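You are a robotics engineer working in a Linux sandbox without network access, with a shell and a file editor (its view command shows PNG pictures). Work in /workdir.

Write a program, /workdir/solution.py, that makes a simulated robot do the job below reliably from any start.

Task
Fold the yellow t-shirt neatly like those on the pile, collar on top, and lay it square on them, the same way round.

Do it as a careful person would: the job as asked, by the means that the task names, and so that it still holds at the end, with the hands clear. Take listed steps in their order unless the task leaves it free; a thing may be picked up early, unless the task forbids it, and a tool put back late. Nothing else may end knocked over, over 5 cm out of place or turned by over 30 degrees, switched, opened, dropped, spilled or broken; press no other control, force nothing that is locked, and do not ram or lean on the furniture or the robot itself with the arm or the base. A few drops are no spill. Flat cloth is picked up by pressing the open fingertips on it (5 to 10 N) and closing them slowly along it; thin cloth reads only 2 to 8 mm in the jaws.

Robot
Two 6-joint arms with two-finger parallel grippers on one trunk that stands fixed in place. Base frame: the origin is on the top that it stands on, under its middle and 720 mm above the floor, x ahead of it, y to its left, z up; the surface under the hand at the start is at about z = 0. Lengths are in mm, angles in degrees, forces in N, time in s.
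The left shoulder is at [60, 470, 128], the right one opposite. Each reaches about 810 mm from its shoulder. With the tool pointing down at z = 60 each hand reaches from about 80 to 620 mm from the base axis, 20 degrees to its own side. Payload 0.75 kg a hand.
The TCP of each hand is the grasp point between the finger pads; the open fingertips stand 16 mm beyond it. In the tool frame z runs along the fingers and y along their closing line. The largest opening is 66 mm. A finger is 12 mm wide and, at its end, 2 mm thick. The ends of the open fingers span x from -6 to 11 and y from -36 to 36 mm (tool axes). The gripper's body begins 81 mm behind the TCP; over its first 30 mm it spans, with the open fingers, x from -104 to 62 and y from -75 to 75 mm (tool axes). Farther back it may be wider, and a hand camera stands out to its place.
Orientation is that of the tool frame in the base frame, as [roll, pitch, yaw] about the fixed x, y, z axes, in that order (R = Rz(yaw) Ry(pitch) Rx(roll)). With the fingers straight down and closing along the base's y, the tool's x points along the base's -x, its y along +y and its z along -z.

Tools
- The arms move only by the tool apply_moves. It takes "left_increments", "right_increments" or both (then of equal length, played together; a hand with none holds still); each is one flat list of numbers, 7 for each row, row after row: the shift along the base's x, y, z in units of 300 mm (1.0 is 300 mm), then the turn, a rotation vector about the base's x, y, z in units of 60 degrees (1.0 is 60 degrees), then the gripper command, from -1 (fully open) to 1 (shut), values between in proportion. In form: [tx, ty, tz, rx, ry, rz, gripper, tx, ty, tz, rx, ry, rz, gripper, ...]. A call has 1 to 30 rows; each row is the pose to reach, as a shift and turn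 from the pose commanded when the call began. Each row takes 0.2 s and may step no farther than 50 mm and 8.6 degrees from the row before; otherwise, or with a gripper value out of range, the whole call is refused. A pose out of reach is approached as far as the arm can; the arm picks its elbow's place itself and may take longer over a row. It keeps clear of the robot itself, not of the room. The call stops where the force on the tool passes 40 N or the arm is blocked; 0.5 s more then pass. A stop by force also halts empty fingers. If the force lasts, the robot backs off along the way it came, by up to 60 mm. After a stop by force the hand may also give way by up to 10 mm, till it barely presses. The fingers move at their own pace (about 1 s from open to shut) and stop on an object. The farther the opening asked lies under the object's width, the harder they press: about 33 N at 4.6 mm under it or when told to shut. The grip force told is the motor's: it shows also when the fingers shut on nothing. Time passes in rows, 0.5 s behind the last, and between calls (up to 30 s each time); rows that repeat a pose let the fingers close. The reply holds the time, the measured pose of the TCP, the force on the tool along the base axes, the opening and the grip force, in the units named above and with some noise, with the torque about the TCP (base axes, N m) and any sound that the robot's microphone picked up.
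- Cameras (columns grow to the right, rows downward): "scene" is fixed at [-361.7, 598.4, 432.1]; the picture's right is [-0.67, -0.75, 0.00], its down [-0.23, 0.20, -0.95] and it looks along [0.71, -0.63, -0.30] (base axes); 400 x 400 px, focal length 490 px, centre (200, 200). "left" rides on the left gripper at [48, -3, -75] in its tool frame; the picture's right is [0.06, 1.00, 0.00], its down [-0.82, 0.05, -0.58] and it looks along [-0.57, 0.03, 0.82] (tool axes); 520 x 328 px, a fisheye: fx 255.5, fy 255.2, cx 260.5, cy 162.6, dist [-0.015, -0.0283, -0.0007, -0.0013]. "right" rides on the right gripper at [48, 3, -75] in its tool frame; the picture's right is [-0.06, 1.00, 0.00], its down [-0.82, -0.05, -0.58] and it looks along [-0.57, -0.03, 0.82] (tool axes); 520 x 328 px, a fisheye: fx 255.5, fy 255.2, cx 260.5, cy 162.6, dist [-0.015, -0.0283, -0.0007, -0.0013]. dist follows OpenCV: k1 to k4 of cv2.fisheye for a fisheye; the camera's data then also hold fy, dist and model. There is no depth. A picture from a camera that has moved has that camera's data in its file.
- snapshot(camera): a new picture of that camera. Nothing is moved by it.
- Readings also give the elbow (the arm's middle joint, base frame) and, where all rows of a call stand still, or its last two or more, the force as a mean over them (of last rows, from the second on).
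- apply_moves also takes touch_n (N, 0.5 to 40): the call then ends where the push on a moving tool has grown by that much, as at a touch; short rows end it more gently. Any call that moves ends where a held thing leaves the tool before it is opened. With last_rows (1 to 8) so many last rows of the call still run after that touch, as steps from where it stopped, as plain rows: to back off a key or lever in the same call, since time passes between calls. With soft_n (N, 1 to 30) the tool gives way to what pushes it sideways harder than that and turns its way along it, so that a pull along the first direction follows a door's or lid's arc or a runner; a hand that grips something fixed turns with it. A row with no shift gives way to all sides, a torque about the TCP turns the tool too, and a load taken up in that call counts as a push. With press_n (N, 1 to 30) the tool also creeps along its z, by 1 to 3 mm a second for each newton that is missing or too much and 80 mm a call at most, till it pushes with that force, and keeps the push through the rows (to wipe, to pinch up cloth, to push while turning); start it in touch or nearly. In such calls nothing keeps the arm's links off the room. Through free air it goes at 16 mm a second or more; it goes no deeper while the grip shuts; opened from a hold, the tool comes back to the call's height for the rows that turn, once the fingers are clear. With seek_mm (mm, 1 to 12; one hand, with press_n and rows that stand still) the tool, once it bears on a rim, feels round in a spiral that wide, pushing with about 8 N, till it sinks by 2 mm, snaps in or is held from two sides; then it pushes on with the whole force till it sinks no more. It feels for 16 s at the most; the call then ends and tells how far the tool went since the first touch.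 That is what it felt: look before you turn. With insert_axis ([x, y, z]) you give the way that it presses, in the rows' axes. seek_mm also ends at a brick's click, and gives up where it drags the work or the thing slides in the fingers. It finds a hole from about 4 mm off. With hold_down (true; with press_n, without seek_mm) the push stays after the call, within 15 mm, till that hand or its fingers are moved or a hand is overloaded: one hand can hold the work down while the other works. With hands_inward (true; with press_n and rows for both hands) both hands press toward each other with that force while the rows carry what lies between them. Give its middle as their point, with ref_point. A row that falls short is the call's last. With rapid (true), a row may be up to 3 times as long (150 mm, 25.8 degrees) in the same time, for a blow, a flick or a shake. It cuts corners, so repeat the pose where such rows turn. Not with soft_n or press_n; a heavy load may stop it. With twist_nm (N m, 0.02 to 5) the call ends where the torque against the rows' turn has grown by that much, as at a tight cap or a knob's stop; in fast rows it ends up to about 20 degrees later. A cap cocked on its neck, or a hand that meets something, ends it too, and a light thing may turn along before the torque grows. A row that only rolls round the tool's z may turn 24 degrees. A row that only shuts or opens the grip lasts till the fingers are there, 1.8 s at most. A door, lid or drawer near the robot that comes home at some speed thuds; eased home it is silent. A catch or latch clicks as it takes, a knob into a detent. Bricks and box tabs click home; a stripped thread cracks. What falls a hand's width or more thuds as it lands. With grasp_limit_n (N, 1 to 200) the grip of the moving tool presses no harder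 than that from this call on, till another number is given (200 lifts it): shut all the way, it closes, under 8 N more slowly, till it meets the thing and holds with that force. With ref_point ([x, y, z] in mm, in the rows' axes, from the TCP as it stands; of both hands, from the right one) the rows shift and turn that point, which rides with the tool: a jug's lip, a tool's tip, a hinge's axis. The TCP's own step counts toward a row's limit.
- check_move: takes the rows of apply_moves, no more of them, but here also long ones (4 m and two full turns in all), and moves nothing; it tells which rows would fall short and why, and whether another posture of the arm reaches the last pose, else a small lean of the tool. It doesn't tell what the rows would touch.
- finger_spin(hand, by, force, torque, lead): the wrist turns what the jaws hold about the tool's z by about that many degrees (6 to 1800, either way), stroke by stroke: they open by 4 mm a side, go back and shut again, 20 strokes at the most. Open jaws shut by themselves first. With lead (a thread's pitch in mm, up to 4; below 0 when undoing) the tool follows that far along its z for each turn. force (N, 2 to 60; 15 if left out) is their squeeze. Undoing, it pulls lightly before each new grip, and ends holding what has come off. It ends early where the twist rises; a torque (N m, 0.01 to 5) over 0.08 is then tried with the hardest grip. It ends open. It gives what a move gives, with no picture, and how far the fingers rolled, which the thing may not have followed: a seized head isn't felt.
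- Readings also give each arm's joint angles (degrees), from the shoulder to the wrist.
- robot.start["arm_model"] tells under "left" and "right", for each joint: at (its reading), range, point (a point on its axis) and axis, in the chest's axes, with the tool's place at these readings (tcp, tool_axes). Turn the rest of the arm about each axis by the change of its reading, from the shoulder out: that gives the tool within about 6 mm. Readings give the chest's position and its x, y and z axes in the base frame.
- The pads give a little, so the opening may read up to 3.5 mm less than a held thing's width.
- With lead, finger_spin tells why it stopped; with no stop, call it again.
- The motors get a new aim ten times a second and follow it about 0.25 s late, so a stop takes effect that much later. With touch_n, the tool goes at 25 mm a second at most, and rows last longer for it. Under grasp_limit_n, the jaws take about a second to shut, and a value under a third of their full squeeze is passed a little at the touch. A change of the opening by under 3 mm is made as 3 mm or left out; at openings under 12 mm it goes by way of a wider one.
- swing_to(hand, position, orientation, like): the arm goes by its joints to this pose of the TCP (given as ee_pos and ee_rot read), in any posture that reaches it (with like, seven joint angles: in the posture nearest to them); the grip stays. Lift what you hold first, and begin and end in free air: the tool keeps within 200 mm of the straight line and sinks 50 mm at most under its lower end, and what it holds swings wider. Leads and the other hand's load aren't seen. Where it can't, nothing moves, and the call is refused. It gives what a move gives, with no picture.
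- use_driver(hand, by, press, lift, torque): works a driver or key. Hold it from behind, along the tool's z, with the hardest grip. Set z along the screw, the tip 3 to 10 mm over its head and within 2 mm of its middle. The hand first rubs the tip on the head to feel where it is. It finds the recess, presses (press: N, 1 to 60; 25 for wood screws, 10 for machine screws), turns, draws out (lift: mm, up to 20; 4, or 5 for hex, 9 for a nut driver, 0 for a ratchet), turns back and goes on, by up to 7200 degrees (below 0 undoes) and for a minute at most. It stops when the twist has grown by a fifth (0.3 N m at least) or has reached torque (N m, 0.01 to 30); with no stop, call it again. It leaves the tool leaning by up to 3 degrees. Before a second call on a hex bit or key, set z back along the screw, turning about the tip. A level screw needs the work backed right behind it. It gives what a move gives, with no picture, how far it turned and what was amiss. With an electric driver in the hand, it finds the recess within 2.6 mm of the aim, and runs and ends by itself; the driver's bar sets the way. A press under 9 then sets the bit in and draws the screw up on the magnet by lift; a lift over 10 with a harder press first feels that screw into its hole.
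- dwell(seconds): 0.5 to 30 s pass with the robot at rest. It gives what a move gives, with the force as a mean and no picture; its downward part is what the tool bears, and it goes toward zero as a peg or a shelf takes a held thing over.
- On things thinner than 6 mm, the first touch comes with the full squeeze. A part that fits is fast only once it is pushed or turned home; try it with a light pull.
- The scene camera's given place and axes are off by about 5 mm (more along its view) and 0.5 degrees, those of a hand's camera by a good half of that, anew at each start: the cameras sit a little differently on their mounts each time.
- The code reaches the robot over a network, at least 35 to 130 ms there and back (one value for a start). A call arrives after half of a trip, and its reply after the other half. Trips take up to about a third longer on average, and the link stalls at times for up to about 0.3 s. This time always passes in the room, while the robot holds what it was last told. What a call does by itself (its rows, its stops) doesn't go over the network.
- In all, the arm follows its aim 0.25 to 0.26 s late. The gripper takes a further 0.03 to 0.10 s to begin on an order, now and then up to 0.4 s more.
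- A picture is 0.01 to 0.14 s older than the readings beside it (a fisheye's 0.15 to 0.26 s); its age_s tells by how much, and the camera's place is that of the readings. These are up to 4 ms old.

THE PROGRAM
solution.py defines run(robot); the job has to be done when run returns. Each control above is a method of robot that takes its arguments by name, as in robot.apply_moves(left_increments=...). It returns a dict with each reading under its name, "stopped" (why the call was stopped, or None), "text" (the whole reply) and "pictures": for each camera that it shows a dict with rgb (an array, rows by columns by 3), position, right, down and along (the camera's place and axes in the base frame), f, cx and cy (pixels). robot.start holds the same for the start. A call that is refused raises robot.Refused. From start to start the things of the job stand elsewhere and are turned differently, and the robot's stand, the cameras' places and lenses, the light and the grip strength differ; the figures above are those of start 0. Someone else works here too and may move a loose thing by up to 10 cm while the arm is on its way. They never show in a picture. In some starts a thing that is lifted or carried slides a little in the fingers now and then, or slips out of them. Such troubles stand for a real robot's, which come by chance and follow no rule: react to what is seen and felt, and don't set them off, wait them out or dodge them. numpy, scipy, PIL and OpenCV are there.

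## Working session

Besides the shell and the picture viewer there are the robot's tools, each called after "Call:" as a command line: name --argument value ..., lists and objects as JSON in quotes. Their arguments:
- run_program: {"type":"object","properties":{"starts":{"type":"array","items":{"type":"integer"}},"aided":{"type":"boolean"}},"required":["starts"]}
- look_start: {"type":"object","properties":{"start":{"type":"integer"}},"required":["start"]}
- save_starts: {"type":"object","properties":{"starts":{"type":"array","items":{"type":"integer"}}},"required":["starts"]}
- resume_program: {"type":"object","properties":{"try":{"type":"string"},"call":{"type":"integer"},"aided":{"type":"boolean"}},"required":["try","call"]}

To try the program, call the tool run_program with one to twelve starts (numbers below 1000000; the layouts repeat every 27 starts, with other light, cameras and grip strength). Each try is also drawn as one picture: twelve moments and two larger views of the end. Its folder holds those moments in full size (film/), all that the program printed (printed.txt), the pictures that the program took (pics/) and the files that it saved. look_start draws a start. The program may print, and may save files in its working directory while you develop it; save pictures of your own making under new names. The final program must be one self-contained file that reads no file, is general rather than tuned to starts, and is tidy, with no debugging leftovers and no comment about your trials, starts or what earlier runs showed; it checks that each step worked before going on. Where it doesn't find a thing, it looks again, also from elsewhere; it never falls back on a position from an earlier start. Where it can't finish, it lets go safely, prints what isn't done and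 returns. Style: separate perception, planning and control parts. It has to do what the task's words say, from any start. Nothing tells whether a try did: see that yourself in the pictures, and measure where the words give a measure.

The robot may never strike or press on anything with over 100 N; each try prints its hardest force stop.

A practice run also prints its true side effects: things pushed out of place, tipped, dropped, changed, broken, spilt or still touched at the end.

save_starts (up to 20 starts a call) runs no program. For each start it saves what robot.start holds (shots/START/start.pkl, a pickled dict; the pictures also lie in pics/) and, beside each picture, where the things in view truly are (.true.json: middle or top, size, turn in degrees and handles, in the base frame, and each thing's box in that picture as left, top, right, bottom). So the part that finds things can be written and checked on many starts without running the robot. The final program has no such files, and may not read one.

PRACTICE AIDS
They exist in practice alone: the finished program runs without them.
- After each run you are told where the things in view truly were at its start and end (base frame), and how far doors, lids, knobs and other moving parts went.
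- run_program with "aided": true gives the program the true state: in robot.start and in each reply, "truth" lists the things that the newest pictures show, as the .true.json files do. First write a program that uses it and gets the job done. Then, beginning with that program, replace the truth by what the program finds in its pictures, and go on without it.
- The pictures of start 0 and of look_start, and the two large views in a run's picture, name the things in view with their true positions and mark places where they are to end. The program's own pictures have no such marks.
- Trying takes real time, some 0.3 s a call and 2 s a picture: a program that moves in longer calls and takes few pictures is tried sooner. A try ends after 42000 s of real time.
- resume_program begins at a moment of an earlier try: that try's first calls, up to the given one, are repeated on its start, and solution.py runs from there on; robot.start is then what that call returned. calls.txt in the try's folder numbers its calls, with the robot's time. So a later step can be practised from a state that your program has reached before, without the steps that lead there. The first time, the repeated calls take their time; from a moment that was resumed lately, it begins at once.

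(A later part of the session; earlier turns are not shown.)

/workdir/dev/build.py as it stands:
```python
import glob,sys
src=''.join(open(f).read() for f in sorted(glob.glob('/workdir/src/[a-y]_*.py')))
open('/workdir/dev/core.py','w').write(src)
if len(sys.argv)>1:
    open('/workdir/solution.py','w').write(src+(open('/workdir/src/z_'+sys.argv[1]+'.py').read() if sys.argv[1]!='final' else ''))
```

```bash
cd /workdir && cat src/d_planning.py
```

```text
# ---------------------------------------------------------------------------
# Planning: free space and the hands' paths
# ---------------------------------------------------------------------------

# Balls that cover a hand: place from the fingertips in tool axes, and radius.
HAND_BALLS = np.array([
    [0, -36, -4, 8], [0, 36, -4, 8], [0, -42, -55, 18], [0, 42, -55, 18],
    [0, -52, -112, 26], [0, 0, -112, 28], [0, 52, -112, 26], [45, 0, -100, 22],
    [-76, 0, -130, 32], [-35, 0, -140, 32], [0, 0, -165, 36], [0, 0, -215, 36]], float)
BALL_RADII = np.r_[HAND_BALLS[:, 3], [30.0] * 4]
FINGER_BALLS = 4
BALL_TRAVEL = np.outer(np.sign(HAND_BALLS[:, 1]) * (np.arange(len(HAND_BALLS)) < FINGER_BALLS), [0.0, 0.5, 0.0])
POST_FOOT_RADIUS, POST_RADIUS, POST_SLOPE = 55.0, 22.0, 0.3
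# The post's foot and the arms' bases as upright blocks: x, y, half side, radius of the corners and height.
BLOCKS = [(0.0, 0.0, 0.0, POST_FOOT_RADIUS, 45.0), (0.0, 0.0, 0.0, 42.0, 100.0),
          *((*SHOULDER[hand][:2], *block) for hand in HANDS for block in [(115.0, 0.0, 99.0), (0.0, 58.0, 160.0)])]
ELBOW_RADIUS, HAND_GAP = 55.0, 30.0
HOVER = 45.0

# A waypoint: the turn counts from the pinch, the pace is in mm a row, and a rest ends a leg.
# `flipped` tells how far the pinched cloth is turned over; `lean` tips the tool.
Way = namedtuple("Way", "point height turn pace rest flipped lean", defaults=(0.0, 40.0, False, 0.0, (0.0, 0.0)))
Stance = namedtuple("Stance", "cost closing yaw tilt")
Path = namedtuple("Path", "tips tools")
Carry = namedtuple("Carry", "grips paths paces rests")


def balls(links, opening=FULL_OPENING):
    places = HAND_BALLS[:, :3] + np.multiply.outer(opening - FULL_OPENING, BALL_TRAVEL)
    hand = links.tip[..., None, :] + places @ np.swapaxes(links.tool, -1, -2)
    share = np.array([0.15, 0.3, 0.45, 0.6])[:, None]
    forearm = links.wrist[..., None, :] * (1 - share) + links.elbow[..., None, :] * share
    return np.concatenate([hand, forearm], -2)


def gap_between(first, second, opening=FULL_OPENING):
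    """The free distance between two arms' hands and forearms."""
    distances = length(balls(first, opening)[..., :, None, :] - balls(second, opening)[..., None, :, :])
    return (distances - BALL_RADII[:, None] - BALL_RADII).min((-1, -2))


def swept(grip):
    return grip.point + grip.sweep * unit(grip.closing)


def pinching_tool(grip, stance):
    lean = np.asarray(stance.tilt)[..., None] * unit(stance.yaw) + grip.cant * unit(stance.closing)
    return tool_axes(stance.yaw, lean)


def view_pose(hand, tip, lean, spin):
    toward = outward(hand, tip)
    return np.array(tip, float), tool_axes(toward + SIDE[hand] * spin, lean * unit(toward))


class Room:
    """What the hands keep clear of: the table, the walls, the robot's post and the pile."""

    def __init__(self):
        self.walls = unit(np.array([-90.0, 90.0])), np.full(2, LEAST_SIDE_ROOM)
        self.pile, self.pile_top = None, 0.0

    def wall_distance(self, xy):
        normals, distances = self.walls
        return (distances - xy @ normals.T).min(-1)

    def surface(self, xy, margin=0.0):
        if self.pile is None:
            return np.zeros(np.shape(xy)[:-1])
        return self.pile_top * (self.pile.distance(xy) < margin)

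    def clearance(self, links, opening=FULL_OPENING):
        """The least free distance round an arm; only the fingers may touch down."""
        centres = balls(links, opening)
        xy, z = centres[..., :2], centres[..., 2]
        post = length(xy + np.maximum(z - 80.0, 0.0)[..., None] * [POST_SLOPE, 0.0]) - POST_RADIUS
        free = np.minimum(self.wall_distance(xy), post)
        for x, y, half, radius, height in BLOCKS:
            beside = np.maximum(length(np.maximum(np.abs(xy - [x, y]) - half, 0.0)) - radius, 0.0)
            free = np.minimum(free, np.hypot(beside, np.maximum(z - height, 0.0)))
        free = free - BALL_RADII - 10.0
        above = z - self.surface(xy, BALL_RADII) - BALL_RADII
        elbow = self.wall_distance(links.elbow[..., :2]) - ELBOW_RADIUS
        return np.min([free.min(-1), above[..., FINGER_BALLS:].min(-1), elbow], 0)


class Planner:
    """Chooses how the hands stand to pinch the cloth and how they lean as they carry it."""

    LEANS = np.arange(-45.0, 101.0, 5.0)

    def __init__(self, arms, room):
        self.arms, self.room = arms, room

    def links(self, hand, tips, tools):
        return self.arms[hand].links(self.arms[hand].joints(tips, tools))

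    def feasible(self, hand, tips, tools, opening=FULL_OPENING):
        joints = self.arms[hand].joints(tips, tools)
        return (joint_margin(joints) > 0) & (self.room.clearance(self.arms[hand].links(joints), opening) > 0)

    def stances(self, hand, grip, floor):
        """The stances in which the hand can pinch, best first."""
        skew, flip, tilt = (grid.ravel() for grid in np.meshgrid(
            np.arange(-90.0, 90.0, 10.0), [0.0, 180.0], np.arange(-42.0, 43.0, 7.0)))
        yaw = grip.closing - 90.0 + skew + flip
        tools = pinching_tool(grip, Stance(0.0, grip.closing + skew, yaw, tilt))
        usable = np.all([self.feasible(hand, at_height(grip.point, floor + z), tools) for z in (0.0, HOVER)], 0)
        cost = (np.abs(skew) + np.maximum(np.abs(skew) - 45.0, 0.0) + 0.5 * np.abs(tilt)
                + 7.0 * (1.0 - unit(yaw - grip.inward)[:, 0]))
        order = np.flatnonzero(usable)[np.argsort(cost[usable])]
        return [Stance(cost[i], grip.closing + skew[i], yaw[i], tilt[i]) for i in order]

    def path(self, hand, grip, stance, samples, openings, other_arm=None):
        """The path through the samples that leans the tool as little as the arm and the other arm allow, or None."""
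        tips = samples[:, :3].copy()
        tips[0, :2] = grip.point + grip.sweep * unit(stance.closing)
        yaws = stance.yaw + samples[:, 3] + samples[:, 4] * wrap(2 * (grip.over - stance.closing))
        travelled = np.r_[0.0, np.cumsum(length(np.diff(tips, axis=0)))]
        kept = (np.clip(1.0 - travelled / 300.0, 0.0, 1.0)[:, None] * stance.tilt * unit(stance.yaw)
                + grip.cant * unit(stance.closing + samples[:, 3]) + samples[:, 5:])
        radial = unit(outward(hand, tips))
        tools = tool_axes(yaws[:, None], kept[:, None] + self.LEANS[:, None] * radial[:, None])
        cost = np.where(self.feasible(hand, tips[:, None], tools, openings[:, None]), np.abs(self.LEANS), np.inf)
        if other_arm:
            gap = gap_between(self.links(hand, tips[:, None], tools), Links(*(part[:, None] for part in other_arm)),
                              openings[:, None])
            cost += np.maximum(HAND_GAP + 6.0 - gap, 0.0) ** 2
        change = np.abs(self.LEANS[:, None] - self.LEANS)
        change = np.where(change <= 10.0, change ** 2, np.inf)
        total, choices = np.where(self.LEANS == 0.0, 0.0, np.inf), []
        for row in cost[1:]:
            choices.append((total + change).argmin(1))
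            total = (total + change).min(1) + row
        if not np.isfinite(total.min()):
            return None
        steps = [total.argmin()]
        for choice in reversed(choices):
            steps.append(choice[steps[-1]])
        leans = self.LEANS[steps[::-1]]
        leans = np.where(leans < 0.0, leans, ndimage.maximum_filter1d(leans, 3))
        leans = ndimage.uniform_filter1d(leans, 3)
        leans[0] = 0.0
        path = Path(tips, tool_axes(yaws, kept + leans[:, None] * radial))
        joints = self.arms[hand].joints(*path)
        return path if np.abs(np.diff(joints, axis=0)).max() < 30.0 and joint_margin(joints).min() > -3.0 else None

    def carry(self, grips, ways):
        """Plan pinching as `grips` tell and going along `ways`; the last leg is that of the opened hands."""
        floors = {hand: float(self.room.surface(grip.point)) + grip.thickness for hand, grip in grips.items()}
        marks = {hand: np.array([[*swept(grip), floors[hand], 0.0, 0.0, 0.0, 0.0]]
                                + [[*way.point, way.height, way.turn, way.flipped, *way.lean] for way in ways[hand]])
                 for hand, grip in grips.items()}
        stretches = np.max([length(np.diff(mark, axis=0) * [1, 1, 1, 3, 200, 3, 3]) for mark in marks.values()], 0)
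        counts = np.ceil(stretches / 20.0 + 1e-6).astype(int)
        stops = np.r_[0, np.cumsum(counts)]
        samples = {hand: np.stack([np.interp(np.arange(stops[-1] + 1), stops, column) for column in mark.T], -1)
                   for hand, mark in marks.items()}
        lead = next(iter(ways.values()))
        paces = np.repeat([way.pace for way in lead], counts)
        rests = [0] + [stop for stop, way in zip(stops[1:], lead) if way.rest]
        openings = np.where(np.arange(stops[-1] + 1) < rests[-2], 12.0, PINCH_OPENING)

        @functools.lru_cache(None)
        def alone(hand, stance):
            return self.path(hand, grips[hand], stance, samples[hand], openings)

        def pinch_pose(hand, stance):
            return Path(at_height(grips[hand].point, floors[hand]), pinching_tool(grips[hand], stance))

        def together(choice):
            paths = {hand: alone(hand, stance) for hand, stance in choice.items()}
            for other, hand in itertools.permutations(grips, 2):
                if not self.apart(paths, openings):
                    paths[hand] = self.path(hand, grips[hand], choice[hand], samples[hand], openings,
                                            self.links(other, *paths[other])) or paths[hand]
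            return paths if self.apart(paths, openings) else None

        stances = [[(hand, stance) for stance in self.stances(hand, grips[hand], floors[hand])[:60]] for hand in grips]
        choices = sorted(itertools.product(*stances), key=lambda choice: sum(stance.cost for _, stance in choice))
        possible = (dict(choice) for choice in choices if all(alone(*entry) for entry in choice)
                    and self.apart({entry[0]: pinch_pose(*entry) for entry in choice}))
        best, least = None, np.inf
        for choice in itertools.islice(possible, 40):
            cost = sum(stance.cost for stance in choice.values())
            if cost >= least:
                break
            paths = together(choice)
            if paths:
                cost += sum(max(np.degrees(np.arccos(min(-path.tools[rests[-2], 2, 2], 1.0))) - 45.0, 0.0) for path in paths.values())
                if cost < least:
                    best, least = Carry(grips, paths, paces, rests), cost
        if best is None:
            raise Unreachable("the hands cannot reach that far")
        return best

    def apart(self, paths, opening=FULL_OPENING):
        return len(paths) < 2 or gap_between(*(self.links(hand, *paths[hand]) for hand in HANDS), opening).min() > HAND_GAP

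    def parked(self, hand):
        return self.arms[hand].joints(*view_pose(hand, (340, 380 * SIDE[hand], 280), 15, 90))

    def leg(self, starts, ends):
        """How crowded a straight joint move of both arms is, and its paths, with the hands' spins timed best."""
        share = np.linspace(0.0, 1.0, 31)[:, None]
        timings = [np.hstack([share] * 5 + [spin])
                   for spin in (share, np.minimum(2 * share, 1.0), np.maximum(2 * share - 1, 0.0))]
        options = [[starts[hand] + timing * (ends[hand] - starts[hand]) for timing in timings] for hand in HANDS]

        def crowding(pair):
            links = [self.arms[hand].links(joints) for hand, joints in zip(HANDS, pair)]
            spare = [gap_between(*links) - HAND_GAP, *(self.room.clearance(arm) for arm in links)]
            return (np.minimum(spare, 0.0) ** 2).sum()

        best = min(itertools.product(*options), key=crowding)
        return crowding(best), best

    def route(self, starts, ends):
        """Joint paths of both arms through free air: at once, one after the other, or with one parked between."""
        detours = [[]] + [[{**starts, hand: ends[hand]}] for hand in HANDS] \
            + [[{**pose, hand: self.parked(hand)} for pose in (starts, ends)] for hand in HANDS]
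        routes = []
        for stops in detours:
            legs = [self.leg(*pair) for pair in zip([starts] + stops, stops + [ends])]
            routes.append((sum(crowding for crowding, _ in legs), [paths for _, paths in legs]))
            if routes[-1][0] < 50.0:
                break
        return dict(zip(HANDS, np.concatenate(min(routes, key=lambda route: route[0])[1], 1)))


# ---------------------------------------------------------------------------
# Planning: what to do with the cloth
# ---------------------------------------------------------------------------

REACH = 725.0
PINCH_DEPTH = 14.0
SLEEVE_GAP = 446.0
SLEEVE_HANG, HEM_HANG = 315.0, 410.0
HALVING_HEIGHT, HEM_DRAWN = 205.0, 110.0
LET_GO, RETREAT = 5.0, 60.0
PINCH_OPENING = 46.0
FOLD_ROUND = 10.0


def choose_placement(room, width):
    """Where the flat shirt is to lie so that the hands reach all its folds with most to spare."""
    x, y, toward = (grid.ravel() for grid in np.meshgrid(
        np.arange(240.0, 480.0, 8.0), np.arange(-20.0, 240.0, 8.0), np.arange(85.0, 128.0, 2.5)))
    centres = np.stack([x, y], -1)
    axes = unit(np.stack([toward - 90.0, toward], -1))

    def place(*points):
        return centres[:, None] + np.array(points) @ axes

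    def reach(hand, *points):
        return REACH - length(place(*points) - SHOULDER[hand][:2])

    near = np.array([-1, 1])
    hem, sleeve = HEM + PINCH_DEPTH * unit(HEM_INWARD), SLEEVE + PINCH_DEPTH * unit(SLEEVE_INWARD)
    hung = hem + [0.0, HEM_HANG + 20.0]
    outline = place(*SHIRT.points[::3])
    margins = [reach("right", hem, hem * near), reach("left", sleeve),
               reach("left", [width / 2 - 12.0, hem[1]]) + 15.0, reach("right", [12.0 - width / 2, 185.0]),
               room.wall_distance(place(hem, sleeve)) - 45.0,
               room.pile.distance(outline) - 5.0, room.pile.distance(place(hem * near)) - 45.0,
               length(outline) - POST_FOOT_RADIUS - 20.0, length(place(sleeve * near)) - 125.0,
               reach("right", hung * near) - 10.0]
    best = np.hstack(margins).min(1).argmax()
    return Shape(centres[best], toward[best])


def letting_go(last, floor, comb=(0.0, 0.0)):
    """Come to rest over the end of a way, open, move on by `comb` to flatten the pinched cloth, and rise."""
    last = last._replace(height=floor + LET_GO, pace=22.0, rest=False)
    combed = last._replace(point=last.point + comb)
    return [last._replace(rest=True), combed, combed._replace(height=floor + RETREAT, pace=40.0, rest=True)]


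def dragging(room, grip, escape, extra_turn):
    """Pull a corner out toward `escape`, let the shirt hang from it and trail it over the table."""
    start = np.array([260.0, -10.0])
    toward = next((angle for angle in np.arange(50.0, 90.0, 2.0)
                   if room.wall_distance(start + 470.0 * unit(angle)) > 110.0), 90.0)
    turn = wrap(toward + 180.0 - grip.inward) + extra_turn
    clear = grip.point + 80.0 * unit(escape)
    floor = float(room.surface(grip.point))
    return [Way(grip.point + 20.0 * unit(escape), floor + 35.0), Way(clear, floor + 100.0),
            Way(0.8 * clear + 0.2 * start, 300.0, 0.4 * turn, 45.0), Way(start, 520.0, turn, 45.0, True),
            Way(start + 60.0 * unit(toward), 450.0, turn, 35.0), Way(start + 430.0 * unit(toward), 60.0, turn, 45.0),
            *letting_go(Way(start + 470.0 * unit(toward), 0.0, turn), 0.0)]


def far_pair(outline, held):
    """A corner that a hand has just let go, and a far one that hung from it.

    Hung from one hand, the other sleeve trails on the outer side; hung from two, it is the sharpest corner below.
    """
    def promise(pair):
        anchor, corner = pair
        return length(corner.point - anchor.point) + (0.6 * corner.point[0] if len(held) == 1 else -4.0 * corner.angle)

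    corners = outline.corners()
    anchors = [min(corners, key=lambda corner: length(corner.point - point)) for point in held]
    pairs = [(anchor, corner) for anchor in anchors for corner in corners
             if length(corner.point - anchor.point) > (380.0 if len(held) == 1 else 300.0) and length(corner.point - held).min() > 150.0]
    return max(pairs, key=promise, default=None)


def span(points):
    """The middle, heading and length of the line from the right hand's point to the left's."""
    across = points["left"] - points["right"]
    return points["right"] + across / 2, 90.0 + wrap(heading(across) - 90.0), length(across)


def hanging(room, grips, tops, height, closings=None, flipped=0.0, lean=np.zeros(2)):
    """Lift the cloth with both hands until it hangs free, and bring them over `tops`.

    The hands end up closing along `closings` if they are given; the left one ends up tipped by `lean`.
    """
    first, last = span({hand: swept(grip) for hand, grip in grips.items()}), span(tops)
    ways = {}
    for hand, grip in grips.items():
        turn = last[1] - first[1]
        if closings:
            turn += wrap(2 * (closings[hand] - grip.closing - turn)) / 2
        ways[hand] = [Way(swept(grip), float(room.surface(grip.point)) + 40.0, pace=30.0, flipped=0.2 * flipped)]
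        for share, lift, pace in [(0.1, 0.55, 45.0), (0.3, 0.95, 45.0), (0.57, 1.0, 45.0), (0.85, 1.0, 45.0),
                                  (1.0, 1.0, 30.0)]:
            middle, across, gap = (a + share * (b - a) for a, b in zip(first, last))
            ways[hand].append(Way(middle + SIDE[hand] * gap / 2 * unit(across), lift * height, share * turn,
                                  pace, share == 1.0, 0.5 * flipped, share * lean * (hand == "left")))
    return ways


def laying(room, grips, ends, toward, hang, drag, closings=None, flipped=0.0):
    """Let the shirt hang from both hands, and draw it out on the table along `toward` to end at `ends`."""
    forth = unit(toward)
    ways = hanging(room, grips, {hand: end - (hang + drag - 20.0) * forth for hand, end in ends.items()},
                   hang + 25.0, closings, flipped)
    for hand, way in ways.items():
        low = Way(ends[hand] - (drag + 25.0) * forth, 40.0, way[-1].turn, flipped=flipped)
        way += [way[-1]._replace(point=way[-1].point + 40.0 * forth, height=hang - 25.0, rest=False),
                low, *letting_go(low._replace(point=ends[hand]), 0.0)]
    return ways


def lowering(first, last, forth, hang, floor):
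    """Lay cloth that hangs at one waypoint down along `forth` up to another, without pulling it over its bed."""
    return [Way(last.point - (1.0 - ahead) * hang * forth, floor + rise * hang, last.turn, 30.0, False,
                first.flipped + ahead * (last.flipped - first.flipped),
                first.lean + ahead * np.subtract(last.lean, first.lean))
            for ahead, rise in [(0.0, 1.0), (0.3, 0.78), (0.6, 0.52), (0.85, 0.28)]]


def stacking(room, grips, packet, dodge, comb, pitch):
    """Let the folded shirt hang from its collar's end, and lay it on the pile from its folded edge on.

    The left hand tips by `dodge` to get round the robot's post.
    """
    forth = unit(room.pile.heading)
    spots = {hand: packet.local(swept(grip)) for hand, grip in grips.items()}
    hang = np.mean([spot[1] for spot in spots.values()]) + packet.length / 2
    ends = {hand: room.pile.place(spot) for hand, spot in spots.items()}
    ways = hanging(room, grips, {hand: end - hang * forth for hand, end in ends.items()},
                   room.pile_top + hang + 35.0, lean=-dodge * forth)
    for hand, way in ways.items():
        if room.surface(packet.centre):
            way[:-1] = lowering(way[-1], Way(swept(grips[hand]), 0.0), unit(packet.heading), hang, room.pile_top)[::-1]
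        last = Way(ends[hand], 0.0, way[-1].turn, lean=-pitch * forth + 0.3 * way[-1].lean)
        way += [*lowering(way[-1], last, forth, hang + 5.0, room.pile_top),
                *letting_go(last, room.pile_top + 12.0, comb * unit(room.pile.heading + 90.0 * SIDE[hand]))]
    return ways


def halving(grip, strip, size, comb, lean):
    """Lift the strip by a shoulder, which draws its hem within easy reach, and lay the shoulder on the hem.

    The upper half comes out `size` long.
    """
    forth, start = -unit(strip.heading), swept(grip)
    upper = size - (strip.length / 2 - strip.local(start)[1])
    top = Way(start - 10.0 * forth, HALVING_HEIGHT, pace=35.0, rest=True, flipped=0.5)
    last = Way(start + (2 * upper + FOLD_ROUND - HEM_DRAWN) * forth, 0.0, flipped=1.0, lean=-lean * forth)
    return [Way(top.point, 40.0, pace=30.0, flipped=0.2), top,
            *lowering(top, last, forth, upper, 10.0), *letting_go(last, 12.0, comb * forth)]


def folding(grip, frame, fold):
    """A low arc that rolls the cloth over until its folded edge lies on the fold line."""
    beyond, normal = beyond_fold(frame.local(grip.point), *fold)
    start, end = swept(grip), grip.point + (2 * beyond - 4.0) * (frame.place(-normal) - frame.centre)
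    top = min(37.0 + 0.28 * length(end - start), 90.0)
    arc = [(0.06, 0.55, 0.2), (0.25, 0.9, 0.45), (0.5, 1.0, 0.7), (0.75, 0.85, 0.9), (0.93, 0.6, 1.0)]
    return [*(Way(start + share * (end - start), rise * top, pace=32.0, flipped=flipped)
              for share, rise, flipped in arc), *letting_go(Way(end, 0.0, flipped=1.0), 7.0)]
```

```bash
cd /workdir && cat src/e_control.py src/c_shape.py
```

```text
# ---------------------------------------------------------------------------
# Control
# ---------------------------------------------------------------------------

# Camera stations of both hands: fingertips, outward lean, spin.
LOOK = [(((420, 200, 370), 25, 160), ((420, -150, 350), 28, 160)),
        (((220, 190, 300), 15, 150), ((170, -200, 310), 15, 150)),
        (((440, 100, 360), 35, 125), ((440, -120, 370), 35, 125))]
LOOK_AGAIN = [(((330, 120, 360), 25, 160), ((330, -150, 350), 25, 160)),
              (((400, 200, 280), 0, 90), ((400, -170, 280), 0, 90)),
              (((80, 150, 220), 25, 160), ((80, -150, 230), 25, 160)),
              (((-60, 250, 220), 0, 125), ((-60, -250, 230), 0, 125))]
SURVEY = [(((420, 130, 180), 35, 90), ((420, -150, 180), 35, 90)),
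          (((400, 200, 200), 0, 0), ((400, -170, 200), 0, 0)),
          (((410, 190, 250), 10, -80), ((410, -170, 250), 10, -80))]

ROW_SHIFT, ROW_TURN, CALL_ROWS = 46.0, 8.0, 30
HOLDING_WIDTH = 0.6


def tcp(links):
    return links.tip - TCP_TO_TIP * links.tool[..., 2]


def subdivided(rows, parts):
    steps = np.arange((len(rows) - 1) * parts + 1) / parts
    return np.stack([np.interp(steps, np.arange(len(rows)), column) for column in rows.T], -1)


def press_depth(hand, point):
    """How far to aim under the cloth for a push of some 8 N: the arm is softer the farther it reaches."""
    return np.clip(length(point[:2] - SHOULDER[hand][:2]) / 100.0, 2.5, 7.0)


class Hands:
    """Moves both arms along joint paths, pinches and releases, and takes pictures."""

    def __init__(self, robot, room):
        self.robot, self.room, self.reading = robot, room, robot.start
        self.arms = {hand: Arm(hand) for hand in HANDS}
        self.planner = Planner(self.arms, room)
        self.aims = {hand: self.joints(hand) for hand in HANDS}
        self.openings = dict.fromkeys(HANDS, FULL_OPENING)
        self.adrift = set(HANDS)
        self.fingers = {}

    def joints(self, hand):
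        mirror = -SIDE[hand]
        return np.delete(self.reading[hand + "_joint angles"], 2) * [mirror, 1, 1, mirror, 1, mirror]

    def tip(self, hand):
        return self.arms[hand].links(self.joints(hand)).tip

    def holding(self, hand):
        return self.reading[hand + "_grip_width"] > HOLDING_WIDTH

    def play(self, rows):
        """Send rows of joint angles, in as many calls as they need."""
        while len(next(iter(rows.values()))):
            increments = {}
            for hand, joints in rows.items():
                origin, links = forward(hand, self.aims[hand]), forward(hand, joints[:CALL_ROWS])
                grip = np.full(len(links.tip), 1.0 - 2.0 * self.openings[hand] / FULL_OPENING)
                increments[hand] = np.c_[(tcp(links) - tcp(origin)) / 300.0,
                                         rotation_between(origin.tool, links.tool) / 60.0, grip]
            turned = np.max([length(values[:, 3:6]) for values in increments.values()], 0) * 60.0
            count = np.argmax(np.r_[turned, 180.0] > 170.0)
            self.reading = self.robot.apply_moves(**{hand + "_increments": values[:count].ravel().tolist()
                                                     for hand, values in increments.items()})
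            if self.reading["stopped"] or "out of reach" in self.reading["text"]:
                self.aims.update({hand: self.joints(hand) for hand in rows})
                self.adrift.update(rows)
                raise Setback(self.reading["stopped"] or "a hand fell short of its path")
            self.aims.update({hand: joints[count - 1] for hand, joints in rows.items()})
            rows = {hand: joints[count:] for hand, joints in rows.items()}

    def follow(self, paths, paces=ROW_SHIFT, wait_before=0, wait_after=0):
        """Go from the present aims along joint paths of equal length."""
        paths = {hand: subdivided(np.vstack([self.aims[hand], joints]), 4) for hand, joints in paths.items()}
        paces, needs = np.repeat(paces, 4) if np.ndim(paces) else paces, []
        for hand, joints in paths.items():
            links = forward(hand, joints)
            needs += [length(np.diff(tcp(links), axis=0)) / np.minimum(paces, ROW_SHIFT),
                      length(rotation_between(links.tool[:-1], links.tool[1:])) / ROW_TURN]
        clock = np.r_[0.0, np.cumsum(np.max(needs, 0) + 1e-6)]
        ticks = np.linspace(0.0, clock[-1], int(np.ceil(clock[-1])) + 1)[1:]
        ticks = np.r_[[0.0] * wait_before, ticks, [clock[-1]] * wait_after]
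        self.play({hand: np.stack([np.interp(ticks, clock, column) for column in joints.T], -1)
                   for hand, joints in paths.items()})

    def travel(self, goals, descents=None):
        """Go through free air with open hands and come to rest; a hand without a goal is parked."""
        goals = {hand: goals[hand] if hand in goals else self.planner.parked(hand) for hand in HANDS}
        ends = {**goals, **(descents or {})}
        self.openings = dict.fromkeys(HANDS, FULL_OPENING)
        self.follow({hand: np.vstack([joints, np.linspace(goals[hand], ends[hand], 5)])
                     for hand, joints in self.planner.route(self.aims, goals).items()}, wait_after=3)

    def bend_elbows(self):
        """Get a stretched arm to bend the usual way: with the wrist at its limit it cannot bend the other."""
        for hand in HANDS:
            joints = self.aims[hand].copy()
            if joints[2] < 20.0:
                joints[2], joints[4] = max(joints[2], 11.2), 126.0
                self.follow({hand: np.linspace(joints, joints + [0, -15, 30, 0, 0, 0], 10)}, 20.0)

    def anchor(self):
        """Tell the robot the aims outright, where its own may have come to differ from them."""
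        for hand in sorted(self.adrift):
            links = forward(hand, self.aims[hand])
            angles = Rotation.from_matrix(links.tool).as_euler("xyz", degrees=True)
            self.reading = self.robot.swing_to(hand=hand, position=tcp(links).tolist(), orientation=angles.tolist(),
                                               like=list(self.reading[hand + "_joint angles"]))
        self.adrift.clear()

    def view(self, hand):
        return View(self.arms[hand], self.robot.snapshot(camera=hand)["pictures"][hand], self.joints(hand))

    def views(self, stations):
        views = []
        for station in stations:
            self.travel({hand: self.arms[hand].joints(*view_pose(hand, *pose)) for hand, pose in zip(HANDS, station)})
            views += [self.view(hand) for hand in HANDS]
        for view in views:
            self.fingers[view.arm.hand] = self.fingers.get(view.arm.hand, True) & ~view.open
        self.anchor()
        return views

    def pinch(self, plan, outline):
        """Look closely, press the open fingertips on the cloth and shut them. Returns the corrections."""
        grips = plan.grips
        poses = {hand: (at_height(grips[hand].point, path.tips[0, 2]), path.tools[0])
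                 for hand, path in plan.paths.items()}
        hovers = {hand: self.arms[hand].joints(tip + HOVER * UP, tool) for hand, (tip, tool) in poses.items()}
        self.travel({hand: joints - [0, 8, 0, 0, 0, 0] for hand, joints in hovers.items()}, hovers)
        shifts, lags, goals, depths = {}, {}, {}, {}
        for hand, (tip, _) in poses.items():
            shifts[hand] = at_height(outline.shift_in(self.view(hand), self.fingers[hand], grips[hand]), 0.0)
            lags[hand], depths[hand] = self.tip(hand) - (tip + HOVER * UP), press_depth(hand, tip)
            goals[hand] = tip + shifts[hand] - lags[hand] - depths[hand] * UP
        self.openings.update(dict.fromkeys(poses, PINCH_OPENING))
        heights, paces = np.array([25.0, 12.0, 0.0]), np.array([25.0, 13.0, 12.0])
        for _ in range(5):
            self.follow({hand: self.arms[hand].joints(goals[hand] + heights[:, None] * UP, tool)
                         for hand, (_, tool) in poses.items()}, paces)
            held_up = {hand: (self.tip(hand) - goals[hand] - lags[hand])[2] for hand in poses}
            if all(held_up[hand] > 0.55 * depths[hand] for hand in poses):
                break
            for hand in poses:
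                goals[hand] = goals[hand] - (depths[hand] - held_up[hand]) * UP
            heights, paces = np.zeros(1), 12.0
        self.openings.update(dict.fromkeys(poses, 0.0))
        shares = np.array([[0.35], [0.7], [1.0]])[-3 if any(grip.sweep for grip in grips.values()) else -1:]
        self.play({hand: self.arms[hand].joints(goals[hand] + shares * (plan.paths[hand].tips[0] - tip), tool)
                   for hand, (tip, tool) in poses.items()})
        if len(shares) > 1:
            self.play({hand: self.aims[hand][None] for hand in poses})
        if not all(self.holding(hand) for hand in poses):
            raise Setback("the fingers caught no cloth")
        return shifts

    def carry(self, plan, outline):
        """Pinch the cloth, take it along the planned paths, and let go before their last leg."""
        shifts = self.pinch(plan, outline)
        paths = {hand: leading(hand, self.arms[hand].joints(path.tips + shifts[hand], path.tools))
                 for hand, path in plan.paths.items()}
        for first, last in zip(plan.rests, plan.rests[1:]):
            releasing = last == plan.rests[-1]
            if releasing:
                self.openings.update(dict.fromkeys(paths, PINCH_OPENING))
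            self.follow({hand: joints[first + 1:last + 1] for hand, joints in paths.items()},
                        plan.paces[first:last], wait_before=int(releasing))
            if not releasing and not all(self.holding(hand) for hand in paths):
                raise Setback("the cloth slipped out of the fingers")

    def upright(self, hand, height):
        """Joint angles that put the hand at a height over its spot, as upright as it can stand there."""
        links = self.arms[hand].links(self.aims[hand])
        tip = at_height(links.tip[:2], height + self.room.surface(links.tip[:2], 40.0))
        toward = outward(hand, tip)
        tools = tool_axes(toward - self.aims[hand][5], np.arange(0.0, 101.0, 5.0)[:, None] * unit(toward))
        usable = self.planner.feasible(hand, tip, tools)
        return self.arms[hand].joints(tip, tools[usable.argmax()]) if usable.any() else self.aims[hand]

    def let_go(self):
        """Put down whatever the hands hold and lift them clear."""
        shut = [hand for hand in HANDS if self.openings[hand] == 0.0]
        high = [hand for hand in shut if self.holding(hand) and self.tip(hand)[2] > 90.0]
        if high:
            self.follow({hand: np.linspace(self.aims[hand], self.upright(hand, 70.0), 20) for hand in high})
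        self.openings.update(dict.fromkeys(shut, PINCH_OPENING))
        self.follow({hand: self.aims[hand] - np.linspace(0.0, 8.0 * (self.tip(hand)[2] < 150.0), 5)[:, None]
                     * [0, 1, 0, 0, 0, 0] for hand in HANDS}, wait_before=1)


# ---------------------------------------------------------------------------
# Perception: the shirt's shape
# ---------------------------------------------------------------------------

# The pattern of a flat t-shirt about its middle: across to the right, and along to the collar.
HEM = np.array([157.0, -212.0])
ARMPIT = np.array([157.0, 40.0])
CUFF = np.array([197.0, 22.0])
SLEEVE = np.array([240.0, 106.0])
SHOULDER_SEAM = np.array([150.0, 166.0])
COLLAR = np.array([50.0, 209.0])
NECK = np.array([20.0, 200.0])
HEM_INWARD, SLEEVE_INWARD = 135.0, 195.0
PATTERN_CELL, PATTERN_SPAN = 2.0, 600.0


class Pattern:
    """A flat piece of cloth, given by the corners of its right half."""

    def __init__(self, *half):
        corners = np.vstack([half, np.array(half[::-1]) * [-1, 1]])
        size = int(2 * PATTERN_SPAN / PATTERN_CELL)
        cells = ((corners[:, ::-1] + PATTERN_SPAN) / PATTERN_CELL).round().astype(np.int32)
        self.field = PATTERN_CELL * signed_distance(cv2.fillPoly(np.zeros((size, size), np.uint8), [cells], 1) > 0)
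        self.points = resample(corners, 14.0)

    def distance(self, points):
        return lookup(self.field, (points + PATTERN_SPAN) / PATTERN_CELL)


SHIRT = Pattern(HEM, ARMPIT, CUFF, SLEEVE, SHOULDER_SEAM, COLLAR, NECK)
BODY = Pattern(HEM, SHOULDER_SEAM, COLLAR, NECK)


def beyond_fold(points, angle, offset):
    """How far points lie beyond a fold line, and the line's normal."""
    normal = unit(angle)
    return (points * normal).sum(-1, keepdims=True) - np.asarray(offset)[..., None], normal


def folded(points, folds):
    for angle, offset in folds:
        beyond, normal = beyond_fold(points, angle, offset)
        points = points - 2 * np.maximum(beyond, 0.0) * normal
    return points


class Shape:
    """The shirt lying on the table, folded along lines given as (normal's angle, offset).

    The sleeves may be tucked in.
    """

    def __init__(self, centre, toward, folds=()):
        self.frame = Box(np.asarray(centre, float), toward, 0.0, 0.0)
        self.folds = [tuple(fold) for fold in folds]

    def place(self, points):
        return self.frame.place(folded(np.asarray(points, float), self.folds))

    def folded_along(self, fold):
        return Shape(self.frame.centre, self.frame.heading, self.folds + [fold])

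    def corner(self, point, inward, side):
        """A corner of the pattern's right half, or for side -1 its mirror image, on the table."""
        tip, inside = self.place(np.array([point, point + 5.0 * unit(inward)]) * [side, 1])
        return Corner(tip, heading(inside - tip))

    def distance(self, xy, pattern):
        """The signed distance of table points from the folded pattern."""
        points = self.frame.local(xy)[None]
        cut = np.full(points.shape[:-1], -np.inf)
        for angle, offset in reversed(self.folds):
            beyond, normal = beyond_fold(points, angle, offset)
            cut = np.concatenate([np.maximum(cut, beyond[..., 0])] * 2)
            points = np.concatenate([points, points - 2 * beyond * normal])
        return np.maximum(cut, pattern.distance(points)).min(0)

    def errors(self, outline):
        """How far the outline is from this shape, and this shape's edges are outside the outline."""
        points = outline.points[::3]
        return np.r_[np.maximum(self.distance(points, SHIRT), 0.0) + np.minimum(self.distance(points, BODY), 0.0),
                     np.maximum(outline.distance(self.place(BODY.points)), 0.0)]

    def misfit(self, outline):
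        return np.sqrt(np.mean(self.errors(outline) ** 2))

    def fitted(self, outline):
        def shape(values):
            return Shape(values[:2], values[2], values[3:].reshape(-1, 2))
        start = np.r_[self.frame.centre, self.frame.heading, np.ravel(self.folds)]
        return shape(least_squares(lambda values: shape(values).errors(outline), start, x_scale="jac",
                                   loss="soft_l1", f_scale=3.0, max_nfev=25).x)


def find_hem(outline):
    """How well the outline fits a hem that lies spread out with the sides next to it, and the shirt's shape."""
    edges = BODY.points[(BODY.points[:, 1] < -60.0) & (length(np.abs(BODY.points) - np.abs(HEM)) > 40.0)]

    def errors(pose):
        return outline.distance(Shape(pose[:2], pose[2]).place(edges))

    found = [(np.inf, None)]
    for corner, side in itertools.product(outline.corners(), (1, -1)):
        toward = corner.inward - 45.0 * side
        centre = Shape(corner.point, toward).place(-HEM * [side, 1])
        if outline.distance(Shape(centre, toward).place([0.0, -100.0])) < -60.0:
            pose = least_squares(errors, np.r_[centre, toward], loss="soft_l1", f_scale=3.0).x
            shape = Shape(pose[:2], pose[2])
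            stray = np.maximum(shape.distance(outline.points, SHIRT) - 25.0, 0.0)
            found.append((np.sqrt(np.mean(errors(pose) ** 2) + np.mean(stray ** 2)), shape))
    return min(found, key=lambda entry: entry[0])
```

```bash
cd /workdir && cat src/b_perception.py
```

```text
# ---------------------------------------------------------------------------
# Perception: pictures, calibration and the top view
# ---------------------------------------------------------------------------

CELL = 2.5
FINGERFUL, SWEEP = 480.0, 20.0
LEAST_SIDE_ROOM = 600.0
GRID_ORIGIN = np.array([-220.0, -640.0])
GRID = GRID_ORIGIN + CELL * np.moveaxis(np.indices((420, 512)), 0, -1)


def to_cells(xy):
    return (np.asarray(xy) - GRID_ORIGIN) / CELL


def lookup(image, cells):
    cells = np.asarray(cells, float)
    values = ndimage.map_coordinates(image, cells.reshape(-1, 2).T, order=1, mode="nearest")
    return values.reshape(cells.shape[:-1])


def signed_distance(mask):
    """Distance in cells from the mask's border, negative inside."""
    return np.where(mask, 0.5 - ndimage.distance_transform_edt(mask),
                    ndimage.distance_transform_edt(~mask) - 0.5)


def largest_patch(mask):
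    labels, count = ndimage.label(ndimage.binary_opening(mask))
    if not count:
        return np.zeros_like(mask)
    return ndimage.binary_fill_holes(labels == np.bincount(labels.ravel())[1:].argmax() + 1)


def border(mask):
    contours, _ = cv2.findContours(mask.astype(np.uint8), cv2.RETR_EXTERNAL, cv2.CHAIN_APPROX_NONE)
    return GRID_ORIGIN + CELL * max(contours, key=len)[:, 0, ::-1]


def blur(image, sigma):
    return cv2.GaussianBlur(image.astype(np.float32), (0, 0), sigma)


def detail(image, valid, fine, coarse):
    """Band-pass filter that ignores what lies outside `valid`."""
    def smooth(sigma):
        return blur(image * valid, sigma) / (blur(valid, sigma) + 1e-4)
    return (smooth(fine) - smooth(coarse)) * valid


class View:
    """A picture of a hand's camera, sorted by colour, with the camera's pose."""

    # Turn and shift of the camera that the arm's model does not explain.
    SPREAD = np.array([0.3, 0.3, 0.3, 2.5, 2.5, 2.5])

    def __init__(self, arm, picture, joints):
        self.arm, self.picture, self.joints = arm, picture, joints
        read = forward(arm.hand, joints)
        self.mount_place = (np.asarray(picture["position"]) - read.tip) @ read.tool
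        self.mount_axes = np.array([picture[k] for k in ("right", "down", "along")]) @ read.tool
        self.play = np.zeros(len(self.SPREAD))
        self.sort_colours(np.asarray(picture["rgb"]))

    def sort_colours(self, rgb):
        logs = np.log(blur(rgb, 0.7) + 6.0)
        chroma = logs[..., [0, 2]] - logs[..., [1]]
        dark = logs.max(-1) < np.log(70.0)
        fingers = dark & (logs.max(-1) > np.log(30.0))
        if fingers.any():
            chroma -= np.median(chroma[fingers], 0)
        red, blue = chroma[..., 0], chroma[..., 1]
        grey = ndimage.binary_opening((length(chroma) < 0.11) | (dark & (blue > -0.4)), iterations=2)
        self.open = ~ndimage.binary_dilation(grey, iterations=3)
        self.yellow = (blue < -0.45) & (red > -0.05) & (red < -blue)
        self.table = ndimage.binary_erosion((red < -0.09) & (blue > -0.35) & ~dark, iterations=2)
        self.coloured = (red > 0.27) & ~self.yellow & (blue > -0.45)
        self.brightness = np.log(rgb[..., :2].mean(-1) + 6.0)

    def pose(self, change=None):
        """The camera's place and axes, for any changes to the arm's errors and the play."""
        values = np.r_[self.arm.errors, self.play] + (0.0 if change is None else change)
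        links = self.arm.links(self.joints, values[..., :15])
        offset = links.tool @ (self.mount_place + values[..., 12:15])[..., None]
        turn = rotation(values[..., 15:18]) @ links.tool @ rotation(values[..., 9:12])
        return links.tip + offset[..., 0] + values[..., 18:], self.mount_axes @ np.swapaxes(turn, -1, -2)

    def doubt(self):
        """How far the play may be from nothing; wider for a view that has proved to be far off."""
        return self.SPREAD * max(1.0, (length(self.play / self.SPREAD) / 2.5) ** 2)

    def rays(self, points):
        place, axes = self.pose()
        return (points - place) @ axes.T

    def ground(self, rays):
        """Where rays meet the table, and how that depends on the pose's parameters."""
        step = 0.01
        place, axes = self.pose(np.vstack([np.zeros(21), step * np.eye(21)]))
        way = rays @ axes
        spots = place[:, None, :2] - way[..., :2] * place[:, None, 2:] / way[..., 2:]
        return spots[0], np.moveaxis(spots[1:] - spots[0], 0, -1) / step

    def sample(self, points, *images):
        """The images' values where a grid of points shows; zero outside the picture."""
        lens, rays = self.picture, self.rays(points)
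        radius = length(rays[..., :2]) + 1e-9
        angle = np.arctan2(radius, rays[..., 2])
        bent = angle * np.polyval(np.r_[np.asarray(lens["dist"])[::-1], 1.0], angle ** 2)
        scale = np.where(angle < 1.1, bent, 100.0) / radius
        columns = (lens["cx"] + lens["f"] * scale * rays[..., 0]).astype(np.float32)
        rows = (lens["cy"] + lens["fy"] * scale * rays[..., 1]).astype(np.float32)
        return [cv2.remap(image.astype(np.float32), columns, rows, cv2.INTER_LINEAR) for image in images]

    def weight(self, points):
        """How well the points are seen: most from near by and from straight above."""
        way = self.pose()[0] - points
        return (way[..., 2] / length(way)) ** 4 * (400.0 / length(way)) ** 2

    def texture(self):
        """The table's mottling seen from above, and where it is seen."""
        image, table = self.sample(at_height(GRID, 0.0), blur(self.brightness, 0.7), self.table)
        valid = (table > 0.99).astype(np.float32)
        grain = detail(image, valid, 1.0, 5.0)
        if valid.any():
            grain /= 1.5 * np.median(np.abs(grain[valid > 0])) + 1e-9
        energy = blur(np.minimum(grain ** 2, 100.0), 3.5)
        return (grain / np.sqrt(1.0 + energy ** 2 / 4)).astype(np.float32), valid


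def match_textures(first, second, search, half=18, spacing=26):
    """Table points of the first texture, and where the second one shows them."""
    size = 2 * half + 1
    usable = (cv2.blur(first[1], (size, size)) > 0.9) & (cv2.blur(second[1], (size, size)) > 0.6)
    padded = np.pad(second[0], search + half)
    pairs = []
    for row, column in np.argwhere(usable[half:-half:spacing, half:-half:spacing]) * spacing + half:
        patch = first[0][row - half:row + half + 1, column - half:column + half + 1]
        window = padded[row:row + size + 2 * search, column:column + size + 2 * search]
        scores = cv2.matchTemplate(window, patch, cv2.TM_CCOEFF_NORMED)
        _, best, _, (j, i) = cv2.minMaxLoc(scores)
        if best > 0.5 and 0 < min(i, j) and max(i, j) < 2 * search:
            before, after = scores[[i - 1, i], [j, j - 1]], scores[[i + 1, i], [j, j + 1]]
            peak = [i, j] + 0.5 * (before - after) / (before + after - 2 * best - 1e-6)
            pairs.append([[row, column], peak + [row - search, column - search]])
    pairs = np.array(pairs, np.float32).reshape(-1, 2, 2)
    if len(pairs) < 5:
        return None
    _, agree = cv2.estimateAffine2D(pairs[:, 0].copy(), pairs[:, 1].copy(), ransacReprojThreshold=2.5)
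    if agree is None or agree.sum() < 5:
        return None
    return at_height(GRID_ORIGIN + CELL * pairs[agree[:, 0] > 0].transpose(1, 0, 2), 0.0)


def robust_rows(misfit, slope, scale):
    """Weighted rows of a least-squares problem in which points that fit badly count little."""
    weight = 0.5 / np.sqrt(1.0 + (length(misfit) / scale) ** 2)
    return (misfit * weight[:, None]).ravel(), (slope * weight[:, None, None]).reshape(misfit.size, -1)


def calibrate(arms, views):
    """Find the arms' errors from how the table's mottling lines up between the views."""
    owners = [(arms[hand], "errors") for hand in HANDS] + [(view, "play") for view in views]
    ends = np.cumsum([len(owner.SPREAD) for owner, _ in owners])
    slots = np.split(np.arange(ends[-1]), ends[:-1])
    columns = [np.r_[slots[HANDS.index(view.arm.hand)], slot] for view, slot in zip(views, slots[2:])]
    for search in (36, 12, 4):
        textures = [view.texture() for view in views]
        ties = []
        for i, j in itertools.combinations(range(len(views)), 2):
            points = match_textures(textures[i], textures[j], search)
            if points is not None:
                ties.append((i, views[i].rays(points[0]), j, views[j].rays(points[1])))
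        for scale in (30.0, 8.0, 2.0):
            values = np.concatenate([getattr(*owner) for owner in owners])
            doubt = np.concatenate([Arm.SPREAD] * 2 + [view.doubt() for view in views])
            normal, gradient = np.diag(doubt ** -2.0), values / doubt ** 2
            for i, rays_i, j, rays_j in ties:
                (spots_i, slope_i), (spots_j, slope_j) = views[i].ground(rays_i), views[j].ground(rays_j)
                slope = np.zeros(spots_i.shape + values.shape)
                slope[..., columns[i]] += slope_i
                slope[..., columns[j]] -= slope_j
                misfit, slope = robust_rows(spots_i - spots_j, slope, scale)
                normal += slope.T @ slope
                gradient += slope.T @ misfit
            values -= np.linalg.solve(normal, gradient)
            for owner, slot in zip(owners, slots):
                setattr(*owner, values[slot])
    if len(ties) < len(views):
        raise Setback("the cameras' views of the table do not line up")


def table_texture(views):
    """The table's mottling from all views, as a reference for later ones."""
    grains, valids = zip(*(view.texture() for view in views))
    weights = np.array([valid * view.weight(at_height(GRID, 0.0)) for valid, view in zip(valids, views)])
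    grain = (weights * grains).sum(0) / (weights.sum(0) + 1e-6)
    return grain.astype(np.float32), (weights.sum(0) > 0.02).astype(np.float32)


def register(view, reference):
    """Refine a view's pose against the table's mottling."""
    points = match_textures(view.texture(), reference, 12, spacing=13)
    if points is None:
        return
    rays = view.rays(points[0])
    for scale in (8.0, 2.0, 2.0):
        spots, slope = view.ground(rays)
        misfit, slope = robust_rows(spots - points[1, :, :2], slope[..., 15:], scale)
        view.play = view.play - np.linalg.solve(slope.T @ slope + np.diag(view.doubt() ** -2.0),
                                                slope.T @ misfit + view.play / view.doubt() ** 2)


def vote(views, colour, points):
    """The share of the views that show a colour at a grid of points, and their total weight."""
    votes, total = 0.0, 0.0
    for view in views:
        shown, visible = view.sample(points, getattr(view, colour), view.open)
        weight = view.weight(points) * (visible > 0.99)
        votes, total = votes + weight * shown, total + weight
    return votes / (total + 1e-9), total


class Outline:
    """The yellow shirt seen from above, taken to lie at a given height."""

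    def __init__(self, views, height):
        self.views, self.height = views, height
        share, weight = vote(views, "yellow", at_height(GRID, height))
        seen = weight > 0.04
        nearest_seen = ndimage.distance_transform_edt(~seen, return_distances=False, return_indices=True)
        self.mask = largest_patch(blur((share > 0.65)[tuple(nearest_seen)], 1.0) > 0.5)
        if (self.mask & seen).sum() * CELL ** 2 < 5000:
            raise Setback("the yellow shirt is not in view")
        self.field = CELL * signed_distance(self.mask)
        self.points = resample(border(self.mask), 4.0)
        self.centre = GRID[self.mask].mean(0)
        self.area = self.mask.sum() * CELL ** 2
        self.poorly_seen = (lookup(weight, to_cells(self.points)) < 0.4).mean()

    def distance(self, xy):
        return lookup(self.field, to_cells(xy))

    def corners(self, reach=45.0):
        """The outline's corners, sharpest first, as (point, inward heading, opening angle)."""
        steps = int(reach / 4.0)
        before = np.roll(self.points, steps, 0) - self.points
        after = np.roll(self.points, -steps, 0) - self.points
        angle = np.abs(wrap(heading(before) - heading(after)))
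        inward = heading(before / length(before)[:, None] + after / length(after)[:, None])
        angle[self.distance(self.points + 8.0 * unit(inward)) > 0] = 180.0
        sharpest = angle <= ndimage.minimum_filter1d(angle, steps + 1, mode="wrap")
        found = sorted(np.flatnonzero(sharpest & (angle < 140)), key=lambda i: angle[i])
        return [Corner(self.points[i], inward[i], angle[i]) for i in found]

    def long_box(self, near_heading):
        """The rectangle round the outline that runs along its long axis."""
        axis = heading(np.linalg.eigh(np.cov(GRID[self.mask].T))[1][:, 1])
        return Box.along(self.points, near_heading + wrap(2 * (axis - near_heading)) / 2)

    def spot(self, point, inward):
        return pinch_spot(lambda xy: self.distance(xy) < 0, point, inward)

    def grip(self, corner):
        """A pinch that closes across the tip of a corner."""
        return Grip(self.spot(corner.point, corner.inward), corner.inward, corner.inward + 90.0)

    def edge_grip(self, corner, closing, over):
        """A pinch near a corner that sweeps the cloth's edge along `closing` against the inner finger."""
        return Grip(self.spot(corner.point, corner.inward), corner.inward, closing, SWEEP, over)

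    def rim_grip(self, start, outward, depth):
        """A pinch that sweeps up the edge which lies along a heading from a point on the cloth."""
        line = start + np.arange(300.0)[:, None] * unit(outward)
        inside = line[self.distance(line) < 0.0]
        if not len(inside):
            raise Setback("the shirt is not where it was expected")
        return Grip(inside[-1] - depth * unit(outward), outward + 180.0, outward + 180.0, SWEEP, outward + 180.0)

    def outermost(self, toward, among=slice(None)):
        """The corner that stands out farthest along a heading, among some of the outline's points."""
        points = self.points[among]
        return Corner(points[np.argmax(points @ unit(toward))], toward + 180.0)

    def shift_in(self, view, fingers, grip):
        """How far from its place in this outline a view from just above shows the spot to pinch."""
        def is_cloth(xy):
            return view.sample(at_height(xy, self.height), view.yellow & ~fingers)[0] > 0.5

        shift = pinch_spot(is_cloth, grip.point, grip.inward) - self.spot(grip.point, grip.inward)
        if length(shift) > 25.0:
            raise Setback("the shirt is no longer where it was seen")
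        return shift


Corner = namedtuple("Corner", "point inward angle", defaults=(90.0,))

# A pinch at `point`: the fingers close along `closing` while the hand moves that way by `sweep`.
# `over` is the heading along which the cloth is then turned over, if it is.
# A `cant` tips the hand so that the inner finger stands higher, on cloth of some `thickness`.
Grip = namedtuple("Grip", "point inward closing sweep over thickness cant", defaults=(0.0, 0.0, 0.0, 0.0))


def pinch_spot(is_cloth, point, inward, radius=60.0, step=1.25):
    """The middle of the fingerful of cloth near `point` that stands out farthest against `inward`."""
    steps = np.arange(-radius, radius + step, step)
    patch = np.stack(np.meshgrid(steps, steps, indexing="ij"), -1)
    cloth = patch[ndimage.binary_opening(is_cloth(point + patch), iterations=2)]
    count = int(FINGERFUL / step ** 2)
    if len(cloth) < 2 * count:
        raise Setback("the shirt is not where it was expected")
    depth = cloth @ unit(inward) + (cloth @ unit(inward + 90.0)) ** 2 / 150.0
    return point + cloth[np.argsort(depth)[:count]].mean(0)


class Box(namedtuple("Box", "centre heading width length")):
    """A rectangle on the table; its length runs along `heading`."""

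    @classmethod
    def around(cls, points, near_heading):
        angle = cv2.minAreaRect(points.astype(np.float32))[2]
        return cls.along(points, near_heading + (angle - near_heading + 45.0) % 90.0 - 45.0)

    @classmethod
    def along(cls, points, angle):
        axes = unit(np.array([angle - 90.0, angle]))
        low, high = (points @ axes.T).min(0), (points @ axes.T).max(0)
        return cls((low + high) / 2 @ axes, angle, *(high - low))

    def place(self, local):
        return self.centre + np.asarray(local) @ unit(np.array([self.heading - 90.0, self.heading]))

    def local(self, xy):
        return (xy - self.centre) @ unit(np.array([self.heading - 90.0, self.heading])).T

    def distance(self, xy):
        beyond = np.abs(self.local(xy)) - [self.width / 2, self.length / 2]
        return length(np.maximum(beyond, 0.0)) + np.minimum(beyond.max(-1), 0.0)


def neckline_strength(views, colour, top, toward, height):
    """How clearly the dark seam of a front neckline shows below the collar's top at `top`."""
    frame = Box(top, toward, 0.0, 0.0)
    patch = at_height(frame.place(np.moveaxis(np.mgrid[-90:91:2.0, -120:21:2.0], 0, -1)), height)
    grain, total = 0.0, 1e-6
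    for view in views:
        image, valid = view.sample(patch, view.brightness, getattr(view, colour) & view.open)
        valid = ndimage.binary_erosion(valid > 0.99, iterations=2)
        weight = valid * view.weight(patch) ** 2
        grain, total = grain + weight * detail(image, valid, 1.0, 4.0), total + weight
    across = np.arange(-44.0, 45.0, 2.0)
    curve = np.stack([across + 90.0, 58.0 + 42.0 * np.abs(across / 58.0) ** 2.6], -1)
    shifts = np.moveaxis(np.mgrid[-10:11:2.0, -12:13:2.0], 0, -1).reshape(-1, 1, 2)
    darkness = -lookup(grain / total, (curve + shifts) / 2.0)
    return np.percentile(darkness, 35, axis=1).max()


def collar_box(views, colour, points, height):
    """The rectangle round a folded shirt, headed to the end where its neckline shows."""
    boxes = [Box.around(points, angle) for angle in (0.0, 90.0, 180.0, -90.0)]
    strengths = [neckline_strength(views, colour, box.place([0.0, box.length / 2]), box.heading, height)
                 for box in boxes]
    return boxes[int(np.argmax(strengths))], max(strengths)


def pile_border(views, top):
    share, weight = vote(views, "coloured", at_height(GRID, top - 10.0))
    patch = largest_patch((share > 0.6) & (weight > 0.05))
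    if patch.sum() * CELL ** 2 < 15000:
        raise Setback("the pile is not in view")
    return resample(border(patch), 4.0)


def find_pile(views):
    """The top shirt of the pile as a Box headed to its collar, and the pile's height."""
    share, weight = vote(views, "coloured", at_height(GRID, 30.0))
    patch = largest_patch((share > 0.5) & (weight > 0.05))
    if patch.sum() * CELL ** 2 < 15000:
        raise Setback("the pile is not in view")
    around = ndimage.find_objects(ndimage.binary_dilation(patch, iterations=20).astype(int))[0]

    def disagreement(height):
        share, weight = vote(views, "coloured", at_height(GRID[around], height))
        return (share * (1 - share) * (weight > 0.05)).sum()

    height = min(np.arange(10.0, 100.0, 3.0), key=disagreement)
    return collar_box(views, "coloured", pile_border(views, height + 10.0), height + 10.0)[0], height + 10.0


def find_walls(views):
    """The table's far and side edges, as outward normals and their distances from the origin."""
    count = sum(view.sample(at_height(GRID, 0.0), view.table)[0] > 0.9 for view in views)
    hull = cv2.convexHull(border(largest_patch(count >= 2)).astype(np.float32))[:, 0]
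    normals = unit(np.arange(-90.0, 91.0, 2.0))
    return normals, np.maximum((hull @ normals.T).max(0), LEAST_SIDE_ROOM * np.abs(normals[:, 1]))
```

```bash
cd /workdir && rm -f locks/* && python3 dev/build.py a && tail -3 solution.py
```

```text
    R=rec.Rec(robot)
    try: script(Dev(R),R)
    except Exception: print(traceback.format_exc())
```

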